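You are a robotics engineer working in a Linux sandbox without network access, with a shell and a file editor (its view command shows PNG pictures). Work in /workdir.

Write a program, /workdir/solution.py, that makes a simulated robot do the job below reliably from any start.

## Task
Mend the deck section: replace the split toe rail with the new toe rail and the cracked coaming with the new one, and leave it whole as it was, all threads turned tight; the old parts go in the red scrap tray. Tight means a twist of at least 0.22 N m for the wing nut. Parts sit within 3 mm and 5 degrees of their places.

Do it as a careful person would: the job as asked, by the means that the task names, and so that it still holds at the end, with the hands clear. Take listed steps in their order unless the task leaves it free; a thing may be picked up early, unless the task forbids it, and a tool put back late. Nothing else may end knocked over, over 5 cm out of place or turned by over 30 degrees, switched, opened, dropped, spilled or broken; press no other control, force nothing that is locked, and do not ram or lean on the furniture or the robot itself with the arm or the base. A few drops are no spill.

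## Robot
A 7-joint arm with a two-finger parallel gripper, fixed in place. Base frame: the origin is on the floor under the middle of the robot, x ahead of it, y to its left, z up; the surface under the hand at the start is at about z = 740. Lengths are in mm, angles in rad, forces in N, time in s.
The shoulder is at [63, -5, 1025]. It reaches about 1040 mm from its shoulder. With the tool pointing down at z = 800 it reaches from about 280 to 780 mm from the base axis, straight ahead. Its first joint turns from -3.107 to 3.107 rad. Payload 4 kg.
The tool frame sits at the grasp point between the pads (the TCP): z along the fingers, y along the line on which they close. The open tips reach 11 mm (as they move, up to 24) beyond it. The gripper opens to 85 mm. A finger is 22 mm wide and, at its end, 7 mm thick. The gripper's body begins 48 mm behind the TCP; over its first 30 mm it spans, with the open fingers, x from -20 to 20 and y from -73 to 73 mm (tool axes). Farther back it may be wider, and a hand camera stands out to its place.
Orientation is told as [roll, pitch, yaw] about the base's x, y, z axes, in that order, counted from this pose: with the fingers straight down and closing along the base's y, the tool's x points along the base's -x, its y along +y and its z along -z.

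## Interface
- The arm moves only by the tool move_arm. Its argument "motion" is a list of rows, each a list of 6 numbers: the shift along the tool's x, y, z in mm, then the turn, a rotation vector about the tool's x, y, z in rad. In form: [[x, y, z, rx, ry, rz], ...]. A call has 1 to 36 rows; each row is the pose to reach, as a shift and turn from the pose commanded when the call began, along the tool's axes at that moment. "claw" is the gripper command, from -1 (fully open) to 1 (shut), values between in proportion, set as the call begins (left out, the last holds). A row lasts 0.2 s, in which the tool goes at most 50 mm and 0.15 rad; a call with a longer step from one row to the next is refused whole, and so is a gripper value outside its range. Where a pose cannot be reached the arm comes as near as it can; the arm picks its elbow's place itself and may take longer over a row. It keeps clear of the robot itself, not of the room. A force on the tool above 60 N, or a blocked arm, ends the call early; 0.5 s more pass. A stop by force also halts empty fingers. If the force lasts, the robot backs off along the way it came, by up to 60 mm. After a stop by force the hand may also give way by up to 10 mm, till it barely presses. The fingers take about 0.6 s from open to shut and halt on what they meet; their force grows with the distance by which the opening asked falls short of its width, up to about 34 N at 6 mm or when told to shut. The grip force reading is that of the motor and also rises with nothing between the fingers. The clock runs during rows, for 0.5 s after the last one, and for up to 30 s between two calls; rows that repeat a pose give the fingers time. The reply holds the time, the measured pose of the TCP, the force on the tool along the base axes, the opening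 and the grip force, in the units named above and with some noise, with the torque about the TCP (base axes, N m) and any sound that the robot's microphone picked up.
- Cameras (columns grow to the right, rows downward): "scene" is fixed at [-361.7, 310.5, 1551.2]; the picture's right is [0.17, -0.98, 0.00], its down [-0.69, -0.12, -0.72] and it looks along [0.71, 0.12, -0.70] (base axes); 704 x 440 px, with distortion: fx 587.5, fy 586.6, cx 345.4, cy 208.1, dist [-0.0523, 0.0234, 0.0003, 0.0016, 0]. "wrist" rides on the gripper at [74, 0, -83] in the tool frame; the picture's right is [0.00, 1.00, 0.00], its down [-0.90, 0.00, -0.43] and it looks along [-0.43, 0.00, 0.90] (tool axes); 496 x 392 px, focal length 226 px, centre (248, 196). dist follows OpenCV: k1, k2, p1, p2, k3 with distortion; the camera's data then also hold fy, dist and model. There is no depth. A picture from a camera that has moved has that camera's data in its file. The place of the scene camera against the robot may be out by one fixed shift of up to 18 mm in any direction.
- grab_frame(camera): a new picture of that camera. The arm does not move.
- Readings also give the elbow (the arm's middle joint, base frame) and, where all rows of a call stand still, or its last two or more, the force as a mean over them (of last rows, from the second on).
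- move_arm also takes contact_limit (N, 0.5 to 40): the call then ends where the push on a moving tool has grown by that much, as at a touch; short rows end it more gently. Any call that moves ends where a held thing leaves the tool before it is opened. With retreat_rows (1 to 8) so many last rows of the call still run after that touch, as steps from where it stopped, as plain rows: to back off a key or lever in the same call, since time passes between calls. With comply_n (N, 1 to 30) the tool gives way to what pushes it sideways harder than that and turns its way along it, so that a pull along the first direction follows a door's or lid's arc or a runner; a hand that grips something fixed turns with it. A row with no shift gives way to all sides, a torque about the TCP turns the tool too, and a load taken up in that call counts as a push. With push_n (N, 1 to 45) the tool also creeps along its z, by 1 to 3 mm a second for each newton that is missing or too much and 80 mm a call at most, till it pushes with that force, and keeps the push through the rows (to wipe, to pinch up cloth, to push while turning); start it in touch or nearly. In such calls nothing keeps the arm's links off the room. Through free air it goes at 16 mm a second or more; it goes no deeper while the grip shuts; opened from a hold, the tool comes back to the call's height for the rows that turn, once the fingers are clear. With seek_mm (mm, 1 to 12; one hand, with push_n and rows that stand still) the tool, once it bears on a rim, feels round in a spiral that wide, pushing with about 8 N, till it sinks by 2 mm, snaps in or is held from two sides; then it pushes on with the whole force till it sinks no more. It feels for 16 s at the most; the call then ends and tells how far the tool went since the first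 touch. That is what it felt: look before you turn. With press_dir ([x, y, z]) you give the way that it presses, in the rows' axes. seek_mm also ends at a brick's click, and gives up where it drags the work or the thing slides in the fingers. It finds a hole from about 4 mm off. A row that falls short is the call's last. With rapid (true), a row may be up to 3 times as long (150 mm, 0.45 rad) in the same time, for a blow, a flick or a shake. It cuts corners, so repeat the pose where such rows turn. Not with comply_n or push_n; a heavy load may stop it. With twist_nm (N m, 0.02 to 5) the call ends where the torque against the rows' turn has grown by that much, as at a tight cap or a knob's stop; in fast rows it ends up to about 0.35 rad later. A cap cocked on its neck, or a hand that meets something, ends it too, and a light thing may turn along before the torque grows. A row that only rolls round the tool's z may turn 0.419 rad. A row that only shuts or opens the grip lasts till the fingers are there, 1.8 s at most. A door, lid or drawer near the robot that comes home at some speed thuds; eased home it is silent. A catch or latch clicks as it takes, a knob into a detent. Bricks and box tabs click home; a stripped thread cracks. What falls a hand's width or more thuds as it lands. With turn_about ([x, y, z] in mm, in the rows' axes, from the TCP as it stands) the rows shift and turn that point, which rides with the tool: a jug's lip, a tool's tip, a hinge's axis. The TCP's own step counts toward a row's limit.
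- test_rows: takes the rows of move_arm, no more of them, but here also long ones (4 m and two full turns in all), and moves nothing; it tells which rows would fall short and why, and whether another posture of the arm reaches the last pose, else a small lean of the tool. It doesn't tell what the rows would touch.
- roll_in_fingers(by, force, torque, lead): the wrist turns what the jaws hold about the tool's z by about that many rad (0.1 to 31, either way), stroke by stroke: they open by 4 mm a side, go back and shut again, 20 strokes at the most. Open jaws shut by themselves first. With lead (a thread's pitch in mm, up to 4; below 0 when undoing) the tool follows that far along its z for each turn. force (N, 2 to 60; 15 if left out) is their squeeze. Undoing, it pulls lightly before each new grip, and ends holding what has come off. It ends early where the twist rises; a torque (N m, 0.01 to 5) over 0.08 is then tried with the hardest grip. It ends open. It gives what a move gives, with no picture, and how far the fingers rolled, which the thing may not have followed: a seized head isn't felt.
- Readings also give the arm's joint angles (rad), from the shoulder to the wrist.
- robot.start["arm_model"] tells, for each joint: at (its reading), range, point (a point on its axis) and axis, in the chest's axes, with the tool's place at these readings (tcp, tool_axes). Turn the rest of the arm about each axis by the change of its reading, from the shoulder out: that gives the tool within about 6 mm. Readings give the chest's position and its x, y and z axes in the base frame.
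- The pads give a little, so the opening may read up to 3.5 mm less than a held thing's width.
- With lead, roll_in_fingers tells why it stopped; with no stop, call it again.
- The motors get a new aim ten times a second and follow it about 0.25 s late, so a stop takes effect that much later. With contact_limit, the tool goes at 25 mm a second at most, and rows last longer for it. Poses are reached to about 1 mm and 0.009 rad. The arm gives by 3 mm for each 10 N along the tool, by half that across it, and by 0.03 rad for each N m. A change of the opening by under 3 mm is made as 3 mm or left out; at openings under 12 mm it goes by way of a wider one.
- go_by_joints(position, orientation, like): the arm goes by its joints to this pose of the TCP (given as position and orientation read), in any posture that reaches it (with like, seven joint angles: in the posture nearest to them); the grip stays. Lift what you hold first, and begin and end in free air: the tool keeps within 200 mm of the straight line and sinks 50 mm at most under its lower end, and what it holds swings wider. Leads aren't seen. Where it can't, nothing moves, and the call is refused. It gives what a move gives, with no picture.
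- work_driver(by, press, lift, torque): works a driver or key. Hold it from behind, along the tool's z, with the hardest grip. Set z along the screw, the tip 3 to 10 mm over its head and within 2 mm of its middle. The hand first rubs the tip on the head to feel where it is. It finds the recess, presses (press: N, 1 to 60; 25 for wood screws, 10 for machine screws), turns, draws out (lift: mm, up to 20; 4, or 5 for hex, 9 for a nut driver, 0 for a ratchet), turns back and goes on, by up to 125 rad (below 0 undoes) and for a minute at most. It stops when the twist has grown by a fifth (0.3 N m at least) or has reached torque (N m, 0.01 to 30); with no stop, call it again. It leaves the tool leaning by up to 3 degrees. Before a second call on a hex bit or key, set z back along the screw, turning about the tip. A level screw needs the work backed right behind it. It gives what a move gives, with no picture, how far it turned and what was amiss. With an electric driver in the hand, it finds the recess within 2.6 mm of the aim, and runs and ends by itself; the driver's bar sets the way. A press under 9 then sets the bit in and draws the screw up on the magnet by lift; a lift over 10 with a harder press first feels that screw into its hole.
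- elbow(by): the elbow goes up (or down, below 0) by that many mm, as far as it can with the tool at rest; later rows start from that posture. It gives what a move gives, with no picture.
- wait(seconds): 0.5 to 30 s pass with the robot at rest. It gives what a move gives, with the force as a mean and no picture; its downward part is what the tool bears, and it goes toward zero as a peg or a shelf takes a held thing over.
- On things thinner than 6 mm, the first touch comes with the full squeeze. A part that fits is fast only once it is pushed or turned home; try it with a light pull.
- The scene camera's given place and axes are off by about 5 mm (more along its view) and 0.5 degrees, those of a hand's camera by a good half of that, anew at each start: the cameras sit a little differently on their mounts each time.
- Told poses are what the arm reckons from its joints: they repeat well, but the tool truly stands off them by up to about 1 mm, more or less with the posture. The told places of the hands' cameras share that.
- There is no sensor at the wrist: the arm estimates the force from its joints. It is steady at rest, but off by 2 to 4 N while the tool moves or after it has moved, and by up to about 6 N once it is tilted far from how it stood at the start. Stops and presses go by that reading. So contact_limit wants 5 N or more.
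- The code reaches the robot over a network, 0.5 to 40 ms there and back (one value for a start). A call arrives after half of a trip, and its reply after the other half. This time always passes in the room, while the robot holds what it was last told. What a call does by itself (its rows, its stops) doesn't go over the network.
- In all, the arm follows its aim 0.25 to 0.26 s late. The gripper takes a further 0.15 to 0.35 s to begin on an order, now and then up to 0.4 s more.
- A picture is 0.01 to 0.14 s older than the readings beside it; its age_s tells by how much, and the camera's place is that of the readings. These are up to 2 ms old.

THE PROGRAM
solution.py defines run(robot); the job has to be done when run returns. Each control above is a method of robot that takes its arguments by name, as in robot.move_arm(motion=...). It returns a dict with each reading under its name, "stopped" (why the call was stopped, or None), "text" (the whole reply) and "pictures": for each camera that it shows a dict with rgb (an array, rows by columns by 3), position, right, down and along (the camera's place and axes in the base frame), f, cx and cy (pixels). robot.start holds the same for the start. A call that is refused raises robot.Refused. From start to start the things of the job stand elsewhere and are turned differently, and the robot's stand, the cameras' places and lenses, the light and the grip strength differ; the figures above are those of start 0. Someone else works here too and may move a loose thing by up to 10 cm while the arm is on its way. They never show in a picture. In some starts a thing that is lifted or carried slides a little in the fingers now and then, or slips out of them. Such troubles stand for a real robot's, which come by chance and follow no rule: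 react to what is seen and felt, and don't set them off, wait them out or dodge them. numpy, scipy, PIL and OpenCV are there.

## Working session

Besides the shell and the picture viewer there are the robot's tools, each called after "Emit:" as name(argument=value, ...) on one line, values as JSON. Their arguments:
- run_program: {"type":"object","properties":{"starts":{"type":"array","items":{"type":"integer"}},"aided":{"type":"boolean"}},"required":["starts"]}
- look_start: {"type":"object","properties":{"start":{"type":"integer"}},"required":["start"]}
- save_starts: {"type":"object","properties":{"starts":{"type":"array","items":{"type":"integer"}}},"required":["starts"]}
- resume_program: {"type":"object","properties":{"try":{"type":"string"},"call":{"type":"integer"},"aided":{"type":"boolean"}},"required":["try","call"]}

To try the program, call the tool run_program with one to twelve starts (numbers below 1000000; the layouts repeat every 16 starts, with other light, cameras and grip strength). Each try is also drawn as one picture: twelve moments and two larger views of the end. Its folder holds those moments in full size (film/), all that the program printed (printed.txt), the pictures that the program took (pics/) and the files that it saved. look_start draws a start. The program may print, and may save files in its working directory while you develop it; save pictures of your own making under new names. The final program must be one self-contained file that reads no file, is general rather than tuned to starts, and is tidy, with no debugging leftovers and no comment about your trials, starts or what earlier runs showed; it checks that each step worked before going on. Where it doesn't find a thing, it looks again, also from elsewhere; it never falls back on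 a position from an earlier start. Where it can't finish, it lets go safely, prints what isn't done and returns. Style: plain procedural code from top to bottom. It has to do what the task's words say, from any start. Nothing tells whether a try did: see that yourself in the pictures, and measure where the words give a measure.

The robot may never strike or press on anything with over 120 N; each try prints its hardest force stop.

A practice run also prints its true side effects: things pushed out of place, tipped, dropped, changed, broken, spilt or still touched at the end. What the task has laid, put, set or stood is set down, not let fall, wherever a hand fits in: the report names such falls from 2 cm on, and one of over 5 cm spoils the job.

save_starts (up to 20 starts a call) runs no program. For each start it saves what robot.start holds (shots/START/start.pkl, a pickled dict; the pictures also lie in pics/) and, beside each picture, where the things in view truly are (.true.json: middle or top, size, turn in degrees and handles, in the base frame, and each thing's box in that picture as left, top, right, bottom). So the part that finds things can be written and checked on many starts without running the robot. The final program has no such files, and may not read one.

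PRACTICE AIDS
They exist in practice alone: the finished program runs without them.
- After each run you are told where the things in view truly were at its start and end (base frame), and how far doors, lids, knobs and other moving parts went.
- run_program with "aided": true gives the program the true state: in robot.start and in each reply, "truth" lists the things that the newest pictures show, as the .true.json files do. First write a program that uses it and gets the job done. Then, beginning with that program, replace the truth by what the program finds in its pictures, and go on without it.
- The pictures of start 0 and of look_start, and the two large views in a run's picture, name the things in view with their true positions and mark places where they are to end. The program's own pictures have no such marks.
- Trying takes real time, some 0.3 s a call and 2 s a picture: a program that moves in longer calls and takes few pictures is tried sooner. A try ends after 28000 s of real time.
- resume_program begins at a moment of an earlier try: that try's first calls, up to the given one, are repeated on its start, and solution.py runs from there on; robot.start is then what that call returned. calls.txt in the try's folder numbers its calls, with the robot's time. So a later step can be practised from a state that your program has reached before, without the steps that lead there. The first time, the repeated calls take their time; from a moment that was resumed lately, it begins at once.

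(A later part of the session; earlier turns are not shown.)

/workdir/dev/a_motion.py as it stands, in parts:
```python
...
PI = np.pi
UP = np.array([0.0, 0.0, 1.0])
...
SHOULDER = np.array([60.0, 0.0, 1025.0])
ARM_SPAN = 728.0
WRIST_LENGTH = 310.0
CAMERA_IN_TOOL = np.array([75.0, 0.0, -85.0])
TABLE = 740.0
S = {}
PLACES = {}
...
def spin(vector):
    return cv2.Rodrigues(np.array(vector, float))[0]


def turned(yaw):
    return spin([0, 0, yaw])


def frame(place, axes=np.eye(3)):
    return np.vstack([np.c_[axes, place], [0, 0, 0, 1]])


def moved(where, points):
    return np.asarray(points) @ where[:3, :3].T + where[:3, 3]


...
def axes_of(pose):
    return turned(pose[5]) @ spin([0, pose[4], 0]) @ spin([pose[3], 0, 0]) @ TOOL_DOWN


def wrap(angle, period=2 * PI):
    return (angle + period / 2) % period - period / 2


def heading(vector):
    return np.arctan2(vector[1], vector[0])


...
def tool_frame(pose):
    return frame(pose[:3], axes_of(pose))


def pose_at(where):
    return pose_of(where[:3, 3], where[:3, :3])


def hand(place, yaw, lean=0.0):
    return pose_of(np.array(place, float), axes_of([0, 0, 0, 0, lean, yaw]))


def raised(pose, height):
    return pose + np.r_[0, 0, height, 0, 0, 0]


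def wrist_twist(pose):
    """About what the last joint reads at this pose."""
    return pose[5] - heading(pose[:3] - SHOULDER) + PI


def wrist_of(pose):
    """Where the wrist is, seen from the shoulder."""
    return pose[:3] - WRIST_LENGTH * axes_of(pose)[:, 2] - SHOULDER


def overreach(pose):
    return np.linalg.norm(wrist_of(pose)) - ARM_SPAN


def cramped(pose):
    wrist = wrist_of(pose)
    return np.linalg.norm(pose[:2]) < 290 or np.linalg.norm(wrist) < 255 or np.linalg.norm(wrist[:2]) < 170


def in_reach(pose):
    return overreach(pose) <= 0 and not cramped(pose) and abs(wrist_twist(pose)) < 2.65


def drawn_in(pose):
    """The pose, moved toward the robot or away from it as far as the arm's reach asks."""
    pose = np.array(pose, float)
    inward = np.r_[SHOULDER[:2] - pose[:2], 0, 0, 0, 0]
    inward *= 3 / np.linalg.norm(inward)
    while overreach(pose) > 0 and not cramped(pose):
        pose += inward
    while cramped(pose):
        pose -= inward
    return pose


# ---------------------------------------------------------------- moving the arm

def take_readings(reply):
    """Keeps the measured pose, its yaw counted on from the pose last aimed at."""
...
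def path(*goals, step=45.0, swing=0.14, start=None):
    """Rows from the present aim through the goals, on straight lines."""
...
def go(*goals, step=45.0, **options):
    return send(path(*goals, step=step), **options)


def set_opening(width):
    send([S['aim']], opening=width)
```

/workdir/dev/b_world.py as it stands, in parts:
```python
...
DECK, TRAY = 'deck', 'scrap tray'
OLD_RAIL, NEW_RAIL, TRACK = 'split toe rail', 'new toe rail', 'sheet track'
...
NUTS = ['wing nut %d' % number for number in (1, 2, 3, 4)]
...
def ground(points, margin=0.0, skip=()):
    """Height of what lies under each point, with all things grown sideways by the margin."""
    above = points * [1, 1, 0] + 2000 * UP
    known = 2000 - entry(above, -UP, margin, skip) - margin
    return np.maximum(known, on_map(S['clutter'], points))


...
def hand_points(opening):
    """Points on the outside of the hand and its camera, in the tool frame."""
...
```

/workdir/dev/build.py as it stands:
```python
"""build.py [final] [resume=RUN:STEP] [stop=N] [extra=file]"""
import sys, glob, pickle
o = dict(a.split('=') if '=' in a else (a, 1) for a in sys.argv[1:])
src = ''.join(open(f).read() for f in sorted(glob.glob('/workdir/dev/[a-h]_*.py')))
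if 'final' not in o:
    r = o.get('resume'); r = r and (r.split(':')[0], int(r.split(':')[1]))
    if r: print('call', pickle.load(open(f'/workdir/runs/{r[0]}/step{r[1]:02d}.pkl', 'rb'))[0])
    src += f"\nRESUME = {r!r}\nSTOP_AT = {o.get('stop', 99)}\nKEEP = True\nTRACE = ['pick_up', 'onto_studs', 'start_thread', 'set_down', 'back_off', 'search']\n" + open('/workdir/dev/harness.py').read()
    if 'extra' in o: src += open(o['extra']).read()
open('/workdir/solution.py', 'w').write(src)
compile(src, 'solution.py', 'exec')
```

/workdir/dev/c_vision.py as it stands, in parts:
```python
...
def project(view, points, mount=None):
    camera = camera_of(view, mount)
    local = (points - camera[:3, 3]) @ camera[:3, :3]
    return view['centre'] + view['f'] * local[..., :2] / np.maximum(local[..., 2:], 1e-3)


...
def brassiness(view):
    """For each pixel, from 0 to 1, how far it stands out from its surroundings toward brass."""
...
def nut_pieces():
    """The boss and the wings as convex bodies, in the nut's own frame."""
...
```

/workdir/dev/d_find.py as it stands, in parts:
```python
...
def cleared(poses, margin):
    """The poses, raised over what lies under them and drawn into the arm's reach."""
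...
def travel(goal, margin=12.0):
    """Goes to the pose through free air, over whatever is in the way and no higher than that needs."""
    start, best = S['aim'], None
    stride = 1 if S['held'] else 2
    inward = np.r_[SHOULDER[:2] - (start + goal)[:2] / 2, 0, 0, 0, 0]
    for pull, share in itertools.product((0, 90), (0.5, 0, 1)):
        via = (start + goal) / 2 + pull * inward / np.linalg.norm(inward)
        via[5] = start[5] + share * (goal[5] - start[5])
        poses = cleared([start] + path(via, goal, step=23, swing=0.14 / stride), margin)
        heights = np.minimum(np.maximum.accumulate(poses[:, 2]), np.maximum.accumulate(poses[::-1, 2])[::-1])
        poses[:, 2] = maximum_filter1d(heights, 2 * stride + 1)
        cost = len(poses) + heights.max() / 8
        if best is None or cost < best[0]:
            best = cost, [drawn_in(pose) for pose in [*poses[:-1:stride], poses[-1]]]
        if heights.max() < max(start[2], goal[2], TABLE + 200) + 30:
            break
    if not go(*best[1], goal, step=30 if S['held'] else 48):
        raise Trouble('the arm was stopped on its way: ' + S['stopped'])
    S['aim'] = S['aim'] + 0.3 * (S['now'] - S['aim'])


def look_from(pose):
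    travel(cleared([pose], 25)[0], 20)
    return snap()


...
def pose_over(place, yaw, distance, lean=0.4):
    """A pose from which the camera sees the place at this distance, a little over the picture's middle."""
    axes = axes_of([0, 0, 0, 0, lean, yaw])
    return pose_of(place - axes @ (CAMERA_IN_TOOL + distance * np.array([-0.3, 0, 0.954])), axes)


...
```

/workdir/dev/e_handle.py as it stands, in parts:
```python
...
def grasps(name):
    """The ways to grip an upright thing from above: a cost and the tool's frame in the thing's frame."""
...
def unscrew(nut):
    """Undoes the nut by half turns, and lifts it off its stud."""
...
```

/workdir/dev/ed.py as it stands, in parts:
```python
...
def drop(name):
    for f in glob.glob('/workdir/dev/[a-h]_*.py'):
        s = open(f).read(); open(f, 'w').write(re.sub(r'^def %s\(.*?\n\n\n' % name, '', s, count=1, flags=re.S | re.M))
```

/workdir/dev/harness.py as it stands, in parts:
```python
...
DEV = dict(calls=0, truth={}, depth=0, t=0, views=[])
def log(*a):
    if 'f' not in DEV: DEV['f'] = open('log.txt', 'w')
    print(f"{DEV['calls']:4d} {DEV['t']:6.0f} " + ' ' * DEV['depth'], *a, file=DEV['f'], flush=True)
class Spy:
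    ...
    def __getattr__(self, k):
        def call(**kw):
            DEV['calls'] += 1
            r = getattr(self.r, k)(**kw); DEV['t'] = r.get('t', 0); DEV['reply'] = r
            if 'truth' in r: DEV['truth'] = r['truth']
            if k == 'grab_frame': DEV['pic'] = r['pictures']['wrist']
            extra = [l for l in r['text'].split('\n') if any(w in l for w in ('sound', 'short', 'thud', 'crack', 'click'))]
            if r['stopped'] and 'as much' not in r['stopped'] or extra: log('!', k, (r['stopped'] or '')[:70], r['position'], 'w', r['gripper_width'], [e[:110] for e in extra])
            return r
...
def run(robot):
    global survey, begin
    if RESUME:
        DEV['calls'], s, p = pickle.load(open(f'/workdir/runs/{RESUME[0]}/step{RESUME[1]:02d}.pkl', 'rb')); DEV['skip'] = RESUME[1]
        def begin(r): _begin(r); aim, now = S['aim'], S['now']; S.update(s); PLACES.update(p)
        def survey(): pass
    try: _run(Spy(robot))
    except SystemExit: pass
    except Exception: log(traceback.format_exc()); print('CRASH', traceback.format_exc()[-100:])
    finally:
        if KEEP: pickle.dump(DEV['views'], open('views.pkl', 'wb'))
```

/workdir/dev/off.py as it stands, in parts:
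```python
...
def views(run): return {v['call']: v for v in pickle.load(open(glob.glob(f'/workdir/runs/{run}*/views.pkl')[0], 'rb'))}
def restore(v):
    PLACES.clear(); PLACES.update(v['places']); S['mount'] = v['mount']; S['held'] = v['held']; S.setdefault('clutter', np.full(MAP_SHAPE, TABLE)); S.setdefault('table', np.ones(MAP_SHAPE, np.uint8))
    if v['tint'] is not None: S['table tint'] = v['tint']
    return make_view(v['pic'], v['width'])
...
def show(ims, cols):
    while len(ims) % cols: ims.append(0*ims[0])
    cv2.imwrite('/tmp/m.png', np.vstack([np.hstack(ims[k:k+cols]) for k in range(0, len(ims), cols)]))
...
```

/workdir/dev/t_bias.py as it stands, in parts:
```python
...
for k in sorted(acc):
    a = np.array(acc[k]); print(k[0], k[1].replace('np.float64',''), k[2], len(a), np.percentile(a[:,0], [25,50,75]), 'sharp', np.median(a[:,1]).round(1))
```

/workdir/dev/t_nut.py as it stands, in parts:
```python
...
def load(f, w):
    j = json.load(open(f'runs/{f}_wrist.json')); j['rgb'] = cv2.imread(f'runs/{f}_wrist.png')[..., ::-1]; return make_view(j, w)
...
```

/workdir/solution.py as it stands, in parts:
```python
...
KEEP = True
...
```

View /tmp/m.png

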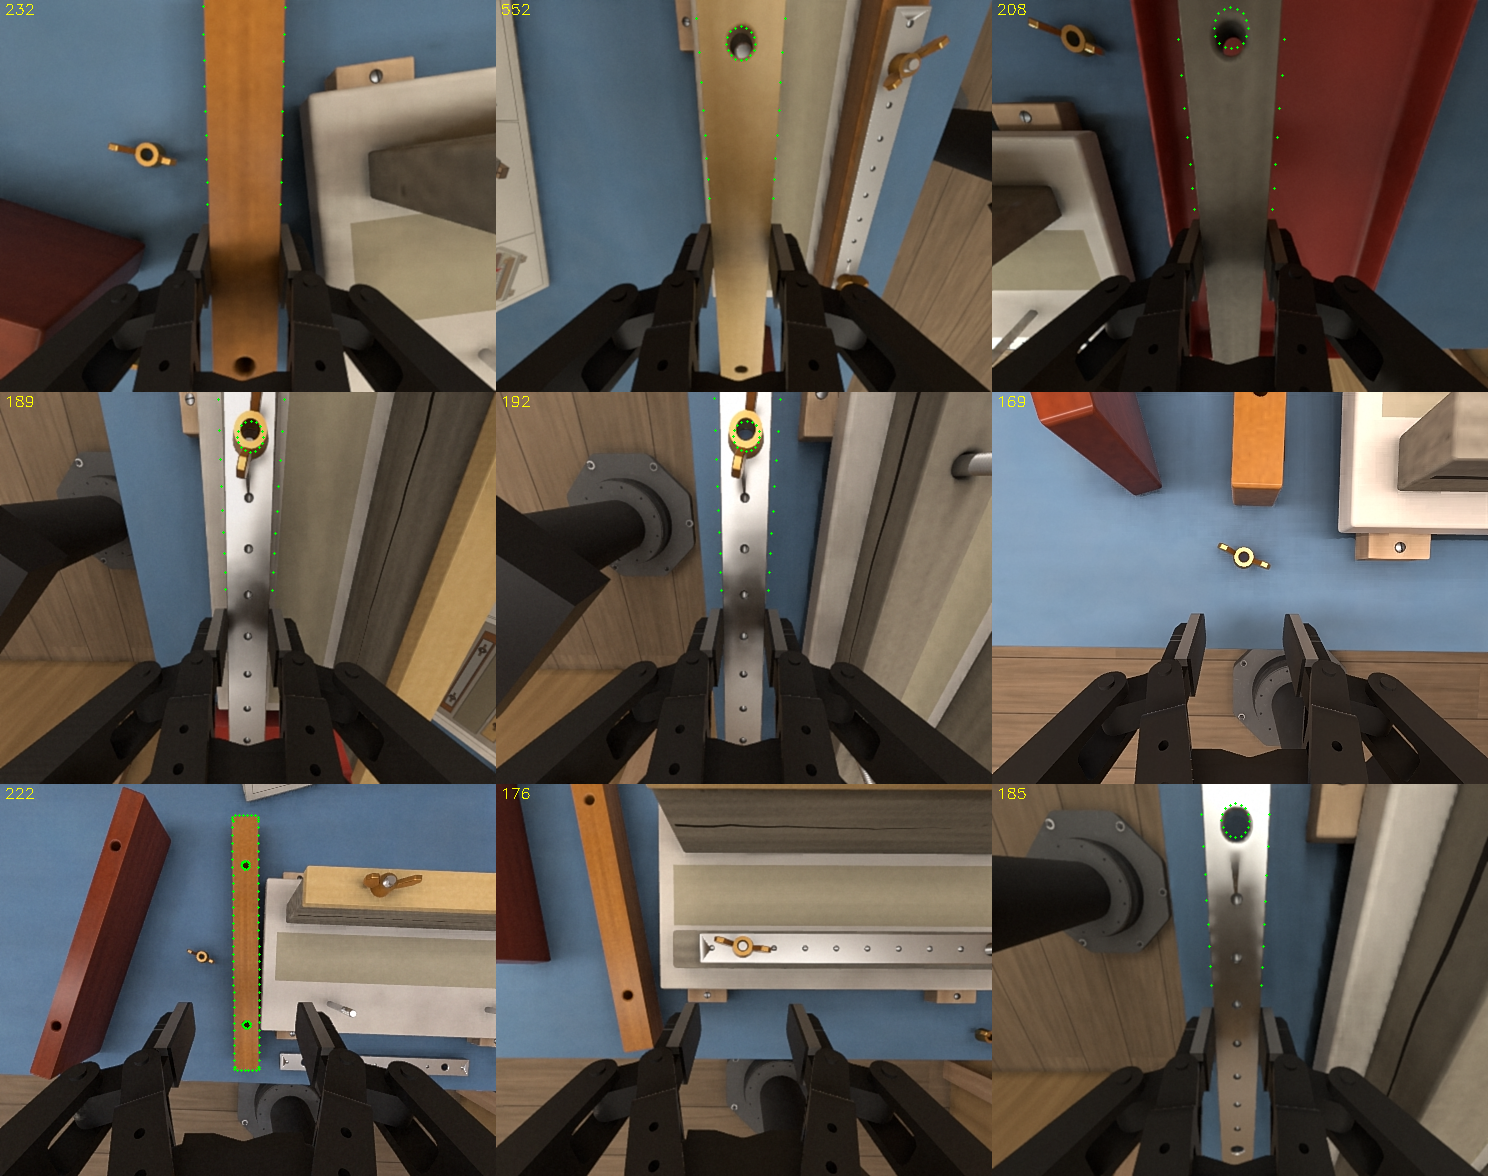

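```bash
cd /workdir && cat >> dev/off.py <<'EOF'
def state(run, step):
    c, s, p = pickle.load(open(glob.glob(f'/workdir/runs/{run}*/step{step:02d}.pkl')[0], 'rb')); S.update(s); PLACES.clear(); PLACES.update(p)
def own(F): return np.linalg.inv(PLACES[DECK]) @ F
EOF
cat > /tmp/t.py <<'EOF'
exec(open('/workdir/dev/off.py').read())
state('021_start15',4); n=NEW_RAIL
print(own(PLACES[n])[:3,3], np.degrees(heading(own(PLACES[n])[:,0])))
for cost,g in sorted(grasps(n),key=lambda p:p[0]):
    here=pose_at(PLACES[n]@g)
    if abs(here[4])>0.2 or g[0,3] not in (0,20,-20,50,-50): continue
    pts=moved(tool_frame(here),hand_points(41)); h=pts[:,2]-ground(pts,2.5,[n]); k=h.argmin()
    print(g[:3,3],round(here[4],2),round(wrist_twist(here),1),in_reach(here),round(h[k],1),hand_points(41)[k],moved(np.linalg.inv(PLACES[DECK]),pts[k]))
EOF
python /tmp/t.py
```

```text
[-207.74   13.33   -2.  ] 92.4002993799494
[-20.   0.  16.] 0.0 2.8 False -29.1 [-11.   -20.5   22.15] [-186.88    5.2    -8.15]
[20.  0. 16.] 0.0 -0.3 True -81.1 [  4.67  52.5  -21.85] [-156.32   40.18   35.85]
[-20.   0.  16.] 0.15 2.8 False -44.7 [-40.   -52.14 -65.  ] [-156.87   44.75   72.29]
[20.  0. 16.] 0.15 -0.3 True -79.3 [ 14.    52.5  -21.85] [-156.57   46.08   37.7 ]
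[ 0.  0. 16.] 0.0 2.8 False -38.0 [-40.   -52.14 -65.  ] [-157.32   55.48   79.  ]
[-0.  0. 16.] 0.0 -0.3 True -38.0 [ 28.57  52.14 -65.  ] [-156.84   44.06   79.  ]
[ 0.  0. 16.] 0.15 2.8 False -58.5 [-20.  -52.5 -48. ] [-156.42   42.45   58.47]
[-0.  0. 16.] 0.15 -0.3 True -32.8 [ 40.    52.14 -65.  ] [-156.89   45.33   84.25]
[20.  0. 16.] 0.0 2.8 False -81.1 [-14.   -52.5  -21.85] [-156.71   49.5    35.85]
[-20.   0.  16.] 0.0 -0.3 True -29.1 [-11.    20.5   22.15] [-185.96  -16.78   -8.15]
[20.  0. 16.] 0.15 2.8 False -83.5 [-14.   -52.5  -21.85] [-156.84   52.61   33.51]
[-20.   0.  16.] 0.15 -0.3 True -30.5 [-11.    20.5   22.15] [-186.11  -13.35   -9.55]
[-50.   0.  16.] 0.0 2.8 False -29.1 [-11.   -20.5   22.15] [-185.63  -24.78   -8.15]
[50.  0. 16.] 0.0 -0.3 True -81.1 [-14.    52.5  -21.85] [-156.8    51.5    35.85]
[-50.   0.  16.] 0.15 2.8 False -30.5 [-11.   -20.5   22.15] [-185.48  -28.21   -9.55]
[50.  0. 16.] 0.15 -0.3 True -83.5 [-14.    52.5  -21.85] [-156.67   48.39   33.51]
[50.  0. 16.] 0.0 2.9 False -81.1 [ -4.67 -52.5  -21.85] [-157.58   70.15   35.85]
[-50.   0.  16.] 0.0 -0.3 True -29.1 [-11.    20.5   22.15] [-184.71  -46.76   -8.15]
[50.  0. 16.] 0.15 2.9 False -80.7 [  4.67 -52.5  -21.85] [-157.33   64.14   36.3 ]
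[-50.   0.  16.] 0.15 -0.3 True -30.5 [-11.    20.5   22.15] [-184.85  -43.33   -9.55]
```

```bash
cd /workdir && cat > /tmp/x.py <<'EOF'

def steps():
    return [(drop_nut, n) for n in NUTS]
def drop_nut(nut):
    rng = np.random.default_rng(int(abs(PLACES[NEW_RAIL][0,3]*100)) + NUTS.index(nut))
    unscrew(nut)
    k = NUTS.index(nut)
    u = [(rng.uniform(-150,150), rng.uniform(-20,20)), (rng.uniform(-260,-200), rng.uniform(-100,100)), (rng.uniform(-100,100), rng.uniform(130,160)), (rng.uniform(-150,150), rng.uniform(-60,60))][k]
    p = moved(PLACES[DECK], [*u, 0]); p[2] = max(ground(p[None], 10, [nut])[0] + 70, 830)
    pose = hand(p, heading(p) - PI + rng.uniform(-1,1), rng.uniform(0.2, 0.7)); pose[3] = rng.uniform(-.5,.5)
    travel(cleared([pose], 15)[0]); S['held'] = None; last = PLACES.pop(nut)
    set_opening(50); go(raised(S['aim'], 30))
    c = last[:3,3].copy(); c[2] = TABLE + 30
    for yaw, lean in ((0, 0.7), (PI / 2, 0.2), (-PI / 2, 0.2)):
        look_from(pose_over(c, heading(c) - PI + yaw, 300, lean))
    ts = [t for t in DEV['truth'] if t['name'] == 'wing nut' and all(np.linalg.norm(F[:3,3] - t['centre']) > 4 for n, F in PLACES.items() if n in NUTS)]
    log('NOTE', moved(np.linalg.inv(PLACES[DECK]), last[:3,3]), [(moved(np.linalg.inv(PLACES[DECK]), t['centre']), t['yaw'], t['tilt'], t['foot_top_z']) for t in ts])
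    if ts:
        c = np.array(ts[0]['centre'])
        for yaw, lean in ((0.8, 0.6), (-0.8, 0.2)):
            look_from(pose_over(c, heading(c) - PI + yaw, 160, lean))
        PLACES[nut] = frame(c)
EOF
python dev/build.py extra=/tmp/x.py
```

```text
(no output)
```

Emit:
run_program(starts=[1,3,12,13], aided=true)

```text
start 1: the program ran to its end; ended at 338 s after 183 calls; force stops 0; side effects: none; picture: runs/022_start1/film.png
truly, at the start (base frame, mm): new toe rail middle [271.0, 483.0, 759.0], turned 47.0 degrees; sheet track middle [401.0, 260.0, 825.0], turned -45.0 degrees; new coaming middle [276.0, 670.0, 782.0], turned 67.0 degrees; coaming cap middle [479.0, 337.0, 872.0], turned -45.0 degrees; wing nut middle [330.0, 330.0, 840.0], turned -45.0 degrees; wing nut middle [472.0, 189.0, 840.0], turned -45.0 degrees; wing nut middle [408.0, 408.0, 888.0], turned -45.0 degrees; wing nut middle [549.0, 267.0, 888.0], turned -45.0 degrees; split toe rail middle [401.0, 260.0, 801.0], turned -45.0 degrees; cracked coaming middle [479.0, 337.0, 824.0], turned -45.0 degrees; red scrap tray top [689.0, 103.0, 744.0], turned -45.0 degrees
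truly, at the end (base frame, mm): new toe rail middle [271.0, 483.0, 759.0], turned 47.0 degrees; sheet track middle [401.0, 260.0, 825.0], turned -45.0 degrees; new coaming middle [276.0, 670.0, 782.0], turned 67.0 degrees; coaming cap middle [479.0, 337.0, 872.0], turned -45.0 degrees; wing nut middle [296.0, 503.0, 789.0], turned -6.0 degrees; wing nut middle [480.0, 246.0, 789.0], turned 66.0 degrees; wing nut middle [408.0, 408.0, 888.0], turned -45.0 degrees; wing nut middle [549.0, 267.0, 888.0], turned -45.0 degrees; split toe rail middle [401.0, 260.0, 801.0], turned -45.0 degrees; cracked coaming middle [479.0, 337.0, 824.0], turned -45.0 degrees; red scrap tray top [689.0, 103.0, 744.0], turned -45.0 degrees
the arm was stopped on its way: out of reach
CRASH ches = heading(PLACES[nut][:, 0]), []
                           ~~~~~~^^^^^
KeyError: 'wing nut 2'

start 3: the program ran to its end; ended at 173 s after 99 calls; force stops 0; side effects: none; picture: runs/022_start3/film.png
truly, at the start (base frame, mm): new toe rail middle [260.0, 457.0, 759.0], turned 37.0 degrees; sheet track middle [401.0, 260.0, 825.0], turned -45.0 degrees; new coaming middle [136.0, 624.0, 782.0], turned 57.0 degrees; coaming cap middle [479.0, 337.0, 872.0], turned -45.0 degrees; wing nut middle [330.0, 330.0, 840.0], turned -45.0 degrees; wing nut middle [472.0, 189.0, 840.0], turned -45.0 degrees; wing nut middle [408.0, 408.0, 888.0], turned -45.0 degrees; wing nut middle [549.0, 267.0, 888.0], turned -45.0 degrees; split toe rail middle [401.0, 260.0, 801.0], turned -45.0 degrees; cracked coaming middle [479.0, 337.0, 824.0], turned -45.0 degrees; red scrap tray top [689.0, 103.0, 744.0], turned -45.0 degrees
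truly, at the end (base frame, mm): new toe rail middle [260.0, 457.0, 759.0], turned 37.0 degrees; sheet track middle [401.0, 260.0, 825.0], turned -45.0 degrees; new coaming middle [136.0, 624.0, 782.0], turned 57.0 degrees; coaming cap middle [479.0, 337.0, 872.0], turned -45.0 degrees; wing nut middle [330.0, 330.0, 840.0], turned -45.0 degrees; wing nut middle [383.0, 334.0, 793.0], turned 153.0 degrees; wing nut middle [408.0, 408.0, 888.0], turned -45.0 degrees; wing nut middle [549.0, 267.0, 888.0], turned -45.0 degrees; split toe rail middle [401.0, 260.0, 801.0], turned -45.0 degrees; cracked coaming middle [479.0, 337.0, 824.0], turned -45.0 degrees; red scrap tray top [689.0, 103.0, 744.0], turned -45.0 degrees; leaflet middle [671.0, 603.0, 873.0], turned -49.0 degrees; red scrap tray middle [689.0, 103.0, 757.0], turned -45.0 degrees
the arm was stopped on its way: out of reach
CRASH ches = heading(PLACES[nut][:, 0]), []
                           ~~~~~~^^^^^
KeyError: 'wing nut 1'

start 12: the program ran to its end; ended at 196 s after 104 calls; force stops 0; side effects: none; picture: runs/022_start12/film.png
truly, at the start (base frame, mm): new toe rail middle [373.0, 539.0, 759.0], turned 50.0 degrees; sheet track middle [401.0, 260.0, 825.0], turned -45.0 degrees; new coaming middle [231.0, 674.0, 782.0], turned -174.0 degrees; coaming cap middle [479.0, 337.0, 872.0], turned -45.0 degrees; wing nut middle [330.0, 330.0, 840.0], turned -45.0 degrees; wing nut middle [472.0, 189.0, 840.0], turned -45.0 degrees; wing nut middle [408.0, 408.0, 888.0], turned -45.0 degrees; wing nut middle [549.0, 267.0, 888.0], turned -45.0 degrees; split toe rail middle [401.0, 260.0, 801.0], turned -45.0 degrees; cracked coaming middle [479.0, 337.0, 824.0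], turned -45.0 degrees; red scrap tray top [689.0, 103.0, 744.0], turned -45.0 degrees
truly, at the end (base frame, mm): new toe rail middle [373.0, 539.0, 759.0], turned 50.0 degrees; sheet track middle [401.0, 260.0, 825.0], turned -45.0 degrees; new coaming middle [231.0, 674.0, 782.0], turned -174.0 degrees; coaming cap middle [479.0, 337.0, 872.0], turned -45.0 degrees; wing nut middle [330.0, 330.0, 840.0], turned -45.0 degrees; wing nut middle [488.0, 212.0, 789.0], turned -46.0 degrees; wing nut middle [408.0, 408.0, 888.0], turned -45.0 degrees; wing nut middle [549.0, 267.0, 888.0], turned -45.0 degrees; split toe rail middle [401.0, 260.0, 801.0], turned -45.0 degrees; cracked coaming middle [479.0, 337.0, 824.0], turned -45.0 degrees; red scrap tray top [689.0, 103.0, 744.0], turned -45.0 degrees; red scrap tray middle [689.0, 103.0, 757.0], turned -45.0 degrees; leaflet middle [764.0, 525.0, 873.0], turned -47.0 degrees
the arm was stopped on its way: out of reach
CRASH ches = heading(PLACES[nut][:, 0]), []
                           ~~~~~~^^^^^
KeyError: 'wing nut 1'

start 13: the program ran to its end; ended at 655 s after 348 calls; force stops 0; side effects: none; picture: runs/022_start13/film.png
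truly, at the start (base frame, mm): new toe rail middle [336.0, 603.0, 759.0], turned -136.0 degrees; sheet track middle [401.0, 330.0, 825.0], turned -45.0 degrees; new coaming middle [246.0, 697.0, 782.0], turned 61.0 degrees; coaming cap middle [479.0, 408.0, 872.0], turned -45.0 degrees; wing nut middle [330.0, 401.0, 840.0], turned -45.0 degrees; wing nut middle [472.0, 260.0, 840.0], turned -45.0 degrees; wing nut middle [408.0, 479.0, 888.0], turned -45.0 degrees; wing nut middle [549.0, 337.0, 888.0], turned -45.0 degrees; split toe rail middle [401.0, 330.0, 801.0], turned -45.0 degrees; cracked coaming middle [479.0, 408.0, 824.0], turned -45.0 degrees; red scrap tray top [689.0, 173.0, 744.0], turned -45.0 degrees; red scrap tray middle [689.0, 173.0, 757.0], turned -45.0 degrees
truly, at the end (base frame, mm): new toe rail middle [336.0, 603.0, 759.0], turned -136.0 degrees; sheet track middle [401.0, 330.0, 825.0], turned -45.0 degrees; new coaming middle [246.0, 697.0, 782.0], turned 61.0 degrees; coaming cap middle [479.0, 408.0, 872.0], turned -45.0 degrees; wing nut middle [319.0, 526.0, 751.0], turned 42.0 degrees; wing nut middle [565.0, 212.0, 747.0], turned 146.0 degrees; wing nut middle [642.0, 491.0, 747.0], turned -23.0 degrees; wing nut middle [510.0, 497.0, 751.0], turned -39.0 degrees; split toe rail middle [401.0, 330.0, 801.0], turned -45.0 degrees; cracked coaming middle [479.0, 408.0, 824.0], turned -45.0 degrees; red scrap tray top [690.0, 173.0, 744.0], turned -45.0 degrees
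```

```bash
cd /workdir && grep -h 'NOTE\|TROUB\|Error' runs/022*/log.txt | sed 's/  */ /g; s/array//g' | cut -c1-170
```

```text
 104 0 NOTE [ 70. 5.5 148.5] [(([ 65.7, -10.4, 28. ]), 66.0, 98, [775.0, 803.0])]
 181 337 NOTE fell short [265.1 513. 970.2 0. 0.2 -3.7] [277.8 504.7 970.2 -0. 0.2 -2.8] [ 1.8 1.4 2.2 1.4 1.6 -2. -3.1] [-0.3, 1.6, 1.5]
 183 338 NOTE fell short [ 277.8 504.7 1020.2 -0. 0.2 -2.8] [277.7 503.6 995.2 -0. 0.2 -2.7] [ 1.8 1.4 2.2 1.4 1.7 -2.1 -3.1] [-0.1, -0.2, 0.2]
KeyError: 'wing nut 2'
 102 194 NOTE fell short [509.3 259. 970.2 0. 0.2 -4.3] [514. 247.6 970.1 0. 0.2 -3.5] [ 1.2 1.4 2.3 1.5 1.7 -2. -3.1] [-2.5, 1.7, 0.9]
 104 196 NOTE fell short [ 514. 247.6 1020.1 0. 0.2 -3.5] [513.9 245.9 995. 0. 0.2 -3.5] [ 1.2 1.4 2.3 1.5 1.7 -2.1 -3.1] [-0.1, 1.9, 0.1]
KeyError: 'wing nut 1'
 104 0 NOTE [ 87.9 20.3 162.7] [(([199. , -24.5, -14. ]), 146.0, 98, [733.0, 761.0])]
 183 0 NOTE [-206.5 9.8 61.1] [(([-197. , 23.1, -10. ]), 42.0, 0, [740.0, 761.0])]
 262 0 NOTE [-50.3 139.6 85.3] [(([-41.5, 137.7, -10. ]), -39.0, 0, [740.0, 761.0])]
 341 0 NOTE [ 28.9 47.6 174.8] [(([ 56.1, 227. , -14. ]), -23.0, 98, [733.0, 761.0])]
 96 171 NOTE fell short [355.3 360.3 909. 0.2 0.6 -2.3] [355.6 360.2 883. 0.2 0.6 -2.3] [ 1.8 0.5 0.9 2.3 1. -0. -1.2] [0.2, -0.3, -1.6]
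 97 172 NOTE fell short [311.8 320.8 933.5 0. 0.7 -2.4] [355.6 360.2 882.8 0.2 0.6 -2.3] [ 1.8 0.5 0.9 2.3 1. -0. -1.2] [0.2, -0.4, -1.6]
 99 173 NOTE fell short [355.6 360.2 932.8 0.2 0.6 -2.3] [355.6 360.2 882.8 0.2 0.6 -2.3] [ 1.8 0.5 0.9 2.3 1. -0. -1.2] [0.2, -0.3, -1.5]
KeyError: 'wing nut 1'
```

```bash
cd /workdir && cat > /tmp/t.py <<'EOF'
exec(open('/workdir/dev/off.py').read())
st=pickle.load(open(sorted(glob.glob('shots/*/start.pkl'))[0],'rb'))
M=st['arm_model']; print({k:(v if k!='joints' else '') for k,v in M.items()} if isinstance(M,dict) else '')
J=M['joints']
for j in J: print(j)
def fk(q):
    T=np.eye(4); pts=[]
    for j,a in zip(J,q):
        p=np.array(j['point']); pts.append(moved(T,p)); R=spin(np.array(j['axis'])*(a-j['at'])); T=T@frame(p-R@p,R)
    return T@frame(M['tcp'],np.array(M['tool_axes']).T), np.array(pts)+st['chest position']
def ik_twist(pose):
    wrist=wrist_of(pose); span=np.linalg.norm(wrist)
    side=np.cross(wrist,UP); side/=np.linalg.norm(side)
    bend=np.arccos(np.clip((span**2+314**2-421**2)/(2*span*314),-1,1))
    fore=spin(-bend*side)@wrist/span
    loc=axes_of(pose).T@fore
    return np.arccos(loc[2]), np.arctan2(loc[1],-loc[0]), np.arctan2(-loc[1],loc[0])
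for q in ([.6,.2,0,1.3,0,1.3,0],[.6,.8,0,1.3,0.3,1.0,1],[.2,.5,0,2.0,-0.9,0.6,-2],[.2,.5,0,2.0,0.9,0.3,1]):
    T,P=fk(q); T[:3,3]+=st['chest position']; pose=pose_at(T); print(q,pose,wrist_twist(pose),np.array(ik_twist(pose)))
EOF
python /tmp/t.py
```

```text
{'at': [0.51208, 0.23928, -0.1885, 1.35682, 0.0452, 1.54863, 2.44433], 'range': [[-3.05433, 3.05433], [-2.19911, 2.19911], [-3.05433, 3.05433], [0.03491, 2.53073], [-3.05433, 3.05433], [-2.04204, 2.04204], [-3.05433, 3.05433]], 'point': [[60.0, 0.0, -128.4], [62.6, -4.7, 0.0], [109.2, 14.2, 204.4], [148.6, 43.5, 409.0], [304.4, 182.1, 404.9], [385.6, 250.1, 402.7], [385.6, 250.3, 235.2]], 'axis': [[0.0, 0.0, 1.0], [-0.49, 0.8717, 0.0], [-0.2067, -0.1162, -0.9715], [-0.6401, 0.767, 0.0444], [-0.767, -0.6413, 0.0212], [-0.6414, 0.7672, -0.0007], [-0.0012, -0.0001, 1.0]], 'slides': [False, False, False, False, False, False, False], 'tcp': [385.8, 250.3, 93.2], 'tool_axes': [[-1.0, 0.001, -0.0012], [0.001, 1.0, 0.0001], [0.0012, 0.0001, -1.0]]}Traceback (most recent call last):
  File "/tmp/t.py", line 4, in <module>
    J=M['joints']
      ~^^^^^^^^^^
KeyError: 'joints'
```

```bash
cd /workdir && sed -i "s/^M=st.*/M=st['arm_model']/; s/^J=M.*/J=[dict(point=p,axis=a,at=t) for p,a,t in zip(M['point'],M['axis'],M['at'])]/; /^for j in J/d" /tmp/t.py && cat >> /tmp/t.py <<'EOF'
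print({(tuple(np.round(s['chest position'])),tuple(np.round(s['arm_model']['point'][0])),tuple(np.round(np.array(s['chest axes'])[0],2))) for s in (pickle.load(open(f,'rb')) for f in glob.glob('shots/*/start.pkl'))}, len(glob.glob('shots/*/start.pkl')))
EOF
python /tmp/t.py | sed 's/np.float64//g'
```

```text
[0.6, 0.2, 0, 1.3, 0, 1.3, 0] [ 472.52  283.87 1167.7    -0.      0.34   -2.54] -0.0027564455151547484 [ 1.3  -3.14  0.  ]
[0.6, 0.8, 0, 1.3, 0.3, 1.0, 1] [591.15 271.73 859.85   0.16  -0.2   -1.4 ] 1.2683775241798363 [ 1.    2.14 -1.  ]
[0.2, 0.5, 0, 2.0, -0.9, 0.6, -2] [479.43 225.87 872.57   0.36  -0.37  -5.76] -3.1117400988471786 [ 0.6  -1.14  2.  ]
[0.2, 0.5, 0, 2.0, 0.9, 0.3, 1] [584.68  34.42 870.99   0.38  -0.34  -1.18] 1.8922264401285902 [ 0.3   2.15 -0.99]
{(((0.0), (-0.0), (1025.0)), ((60.0), (0.0), (-128.0)), ((1.0), (0.0), (0.0)))} 16
```

```bash
cd /workdir && cat > /tmp/e1.py <<'EOF'
import sys; sys.path.insert(0,'/workdir/dev'); from ed import *
drop('wrist_twist')
put('''
def overreach(pose):
    return np.linalg.norm(wrist_of(pose)) - ARM_SPAN


def wrist_joints(pose):
    """What the last two joints read at this pose when the elbow is up."""
    wrist = wrist_of(pose)
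    span = np.linalg.norm(wrist)
    bend = np.arccos(np.clip((span ** 2 + FOREARM ** 2 - UPPER_ARM ** 2) / (2 * span * FOREARM), -1, 1))
    slope, azimuth = np.arcsin(wrist[2] / span) - bend, heading(wrist)
    forearm = np.array([np.cos(slope) * np.cos(azimuth), np.cos(slope) * np.sin(azimuth), np.sin(slope)])
    forearm, plain = forearm @ axes_of(pose), pose[5] - azimuth + PI
    off = wrap(heading(forearm) - plain)
    return np.arccos(forearm[2]) * np.sign(np.cos(off)), plain + off


def wrist_twist(pose):
    return wrist_joints(pose)[1]


def cramped(pose):
    """Whether the pose is too near the robot, or asks for a wrist that is all but straight."""
    wrist = wrist_of(pose)
    return (np.linalg.norm(pose[:2]) < 290 or np.linalg.norm(wrist) < 265 or np.linalg.norm(wrist[:2]) < 170
            or wrist_joints(pose)[0] < 0.35)
''')
sub("ARM_SPAN = 728.0\n", "UPPER_ARM, FOREARM = 421.0, 314.0\nARM_SPAN = 728.0\n")
sub("""    while cramped(pose):
        pose -= inward""", """    while cramped(pose) and overreach(pose) < -4:
        pose -= inward""")
sub("""    start, best = S['aim'], None
""", """    if abs(S['joints'][2]) > 0.6:
        take_readings(S['robot'].elbow(by=300))
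    start, best = S['aim'], None
""")
s=open('/workdir/dev/harness.py').read()
s=s.replace("            if k == 'grab_frame'", "            DEV.setdefault('arm', []).append((DEV['calls'], k, r.get('t'), r.get('position'), r.get('orientation'), r.get('joint angles'), r.get('elbow'), r.get('force'), r.get('gripper_width')))\n            if k == 'grab_frame'")
s=s.replace("        if KEEP:", "        pickle.dump(DEV.get('arm'), open('arm.pkl', 'wb'))\n        if KEEP:")
open('/workdir/dev/harness.py','w').write(s)
EOF
python /tmp/e1.py; cat > /tmp/t.py <<'EOF'
exec(open('/workdir/dev/off.py').read())
ims=[]
for r in ('022_start13','022_start1/'):
    V=views(r.strip('/') if r[-1]!='/' else '022_start[1]')  if r[-1]!='/' else {v['call']:v for v in pickle.load(open('/workdir/runs/022_start1/views.pkl','rb'))}
    for c,v in V.items():
        if c<90: continue
        view=restore(v)
        for t in v['truth']:
            if t['name']=='wing nut' and t['tilt']>5 and np.linalg.norm(view['camera'][:3,3]-t['centre'])<200:
                p=project(view,np.array(t['centre'])); 
                A=np.array([[1/3.,0,p[0]-50],[0,1/3.,p[1]-50]])
                im=cv2.warpAffine(np.ascontiguousarray(v['pic']['rgb'][...,::-1]),A,(300,300),flags=cv2.WARP_INVERSE_MAP|cv2.INTER_CUBIC)
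                b=cv2.warpAffine(np.uint8(255*brassiness(view)),A,(300,300),flags=cv2.WARP_INVERSE_MAP)
                y=np.radians(t['yaw']); F=frame(t['centre'],turned(y)@spin([np.radians(t['tilt']),0,0]))
                b=np.dstack([b]*3).copy()
                for P in nut_pieces():
                    q=(project(view,moved(F,P))-p+50)*3; cv2.polylines(b,[cv2.convexHull(np.int32(q))],True,(0,255,0))
                ims.append(np.vstack([im,b])); print(c,t)
show(ims,6)
EOF
python /tmp/t.py | head -2
```

```text
347 {'name': 'wing nut', 'centre': [642.0, 491.0, 747.0], 'size': [41.0, 17.0, 21.0], 'yaw': -23.0, 'tilt': 98, 'foot_top_z': [733.0, 761.0]}
```

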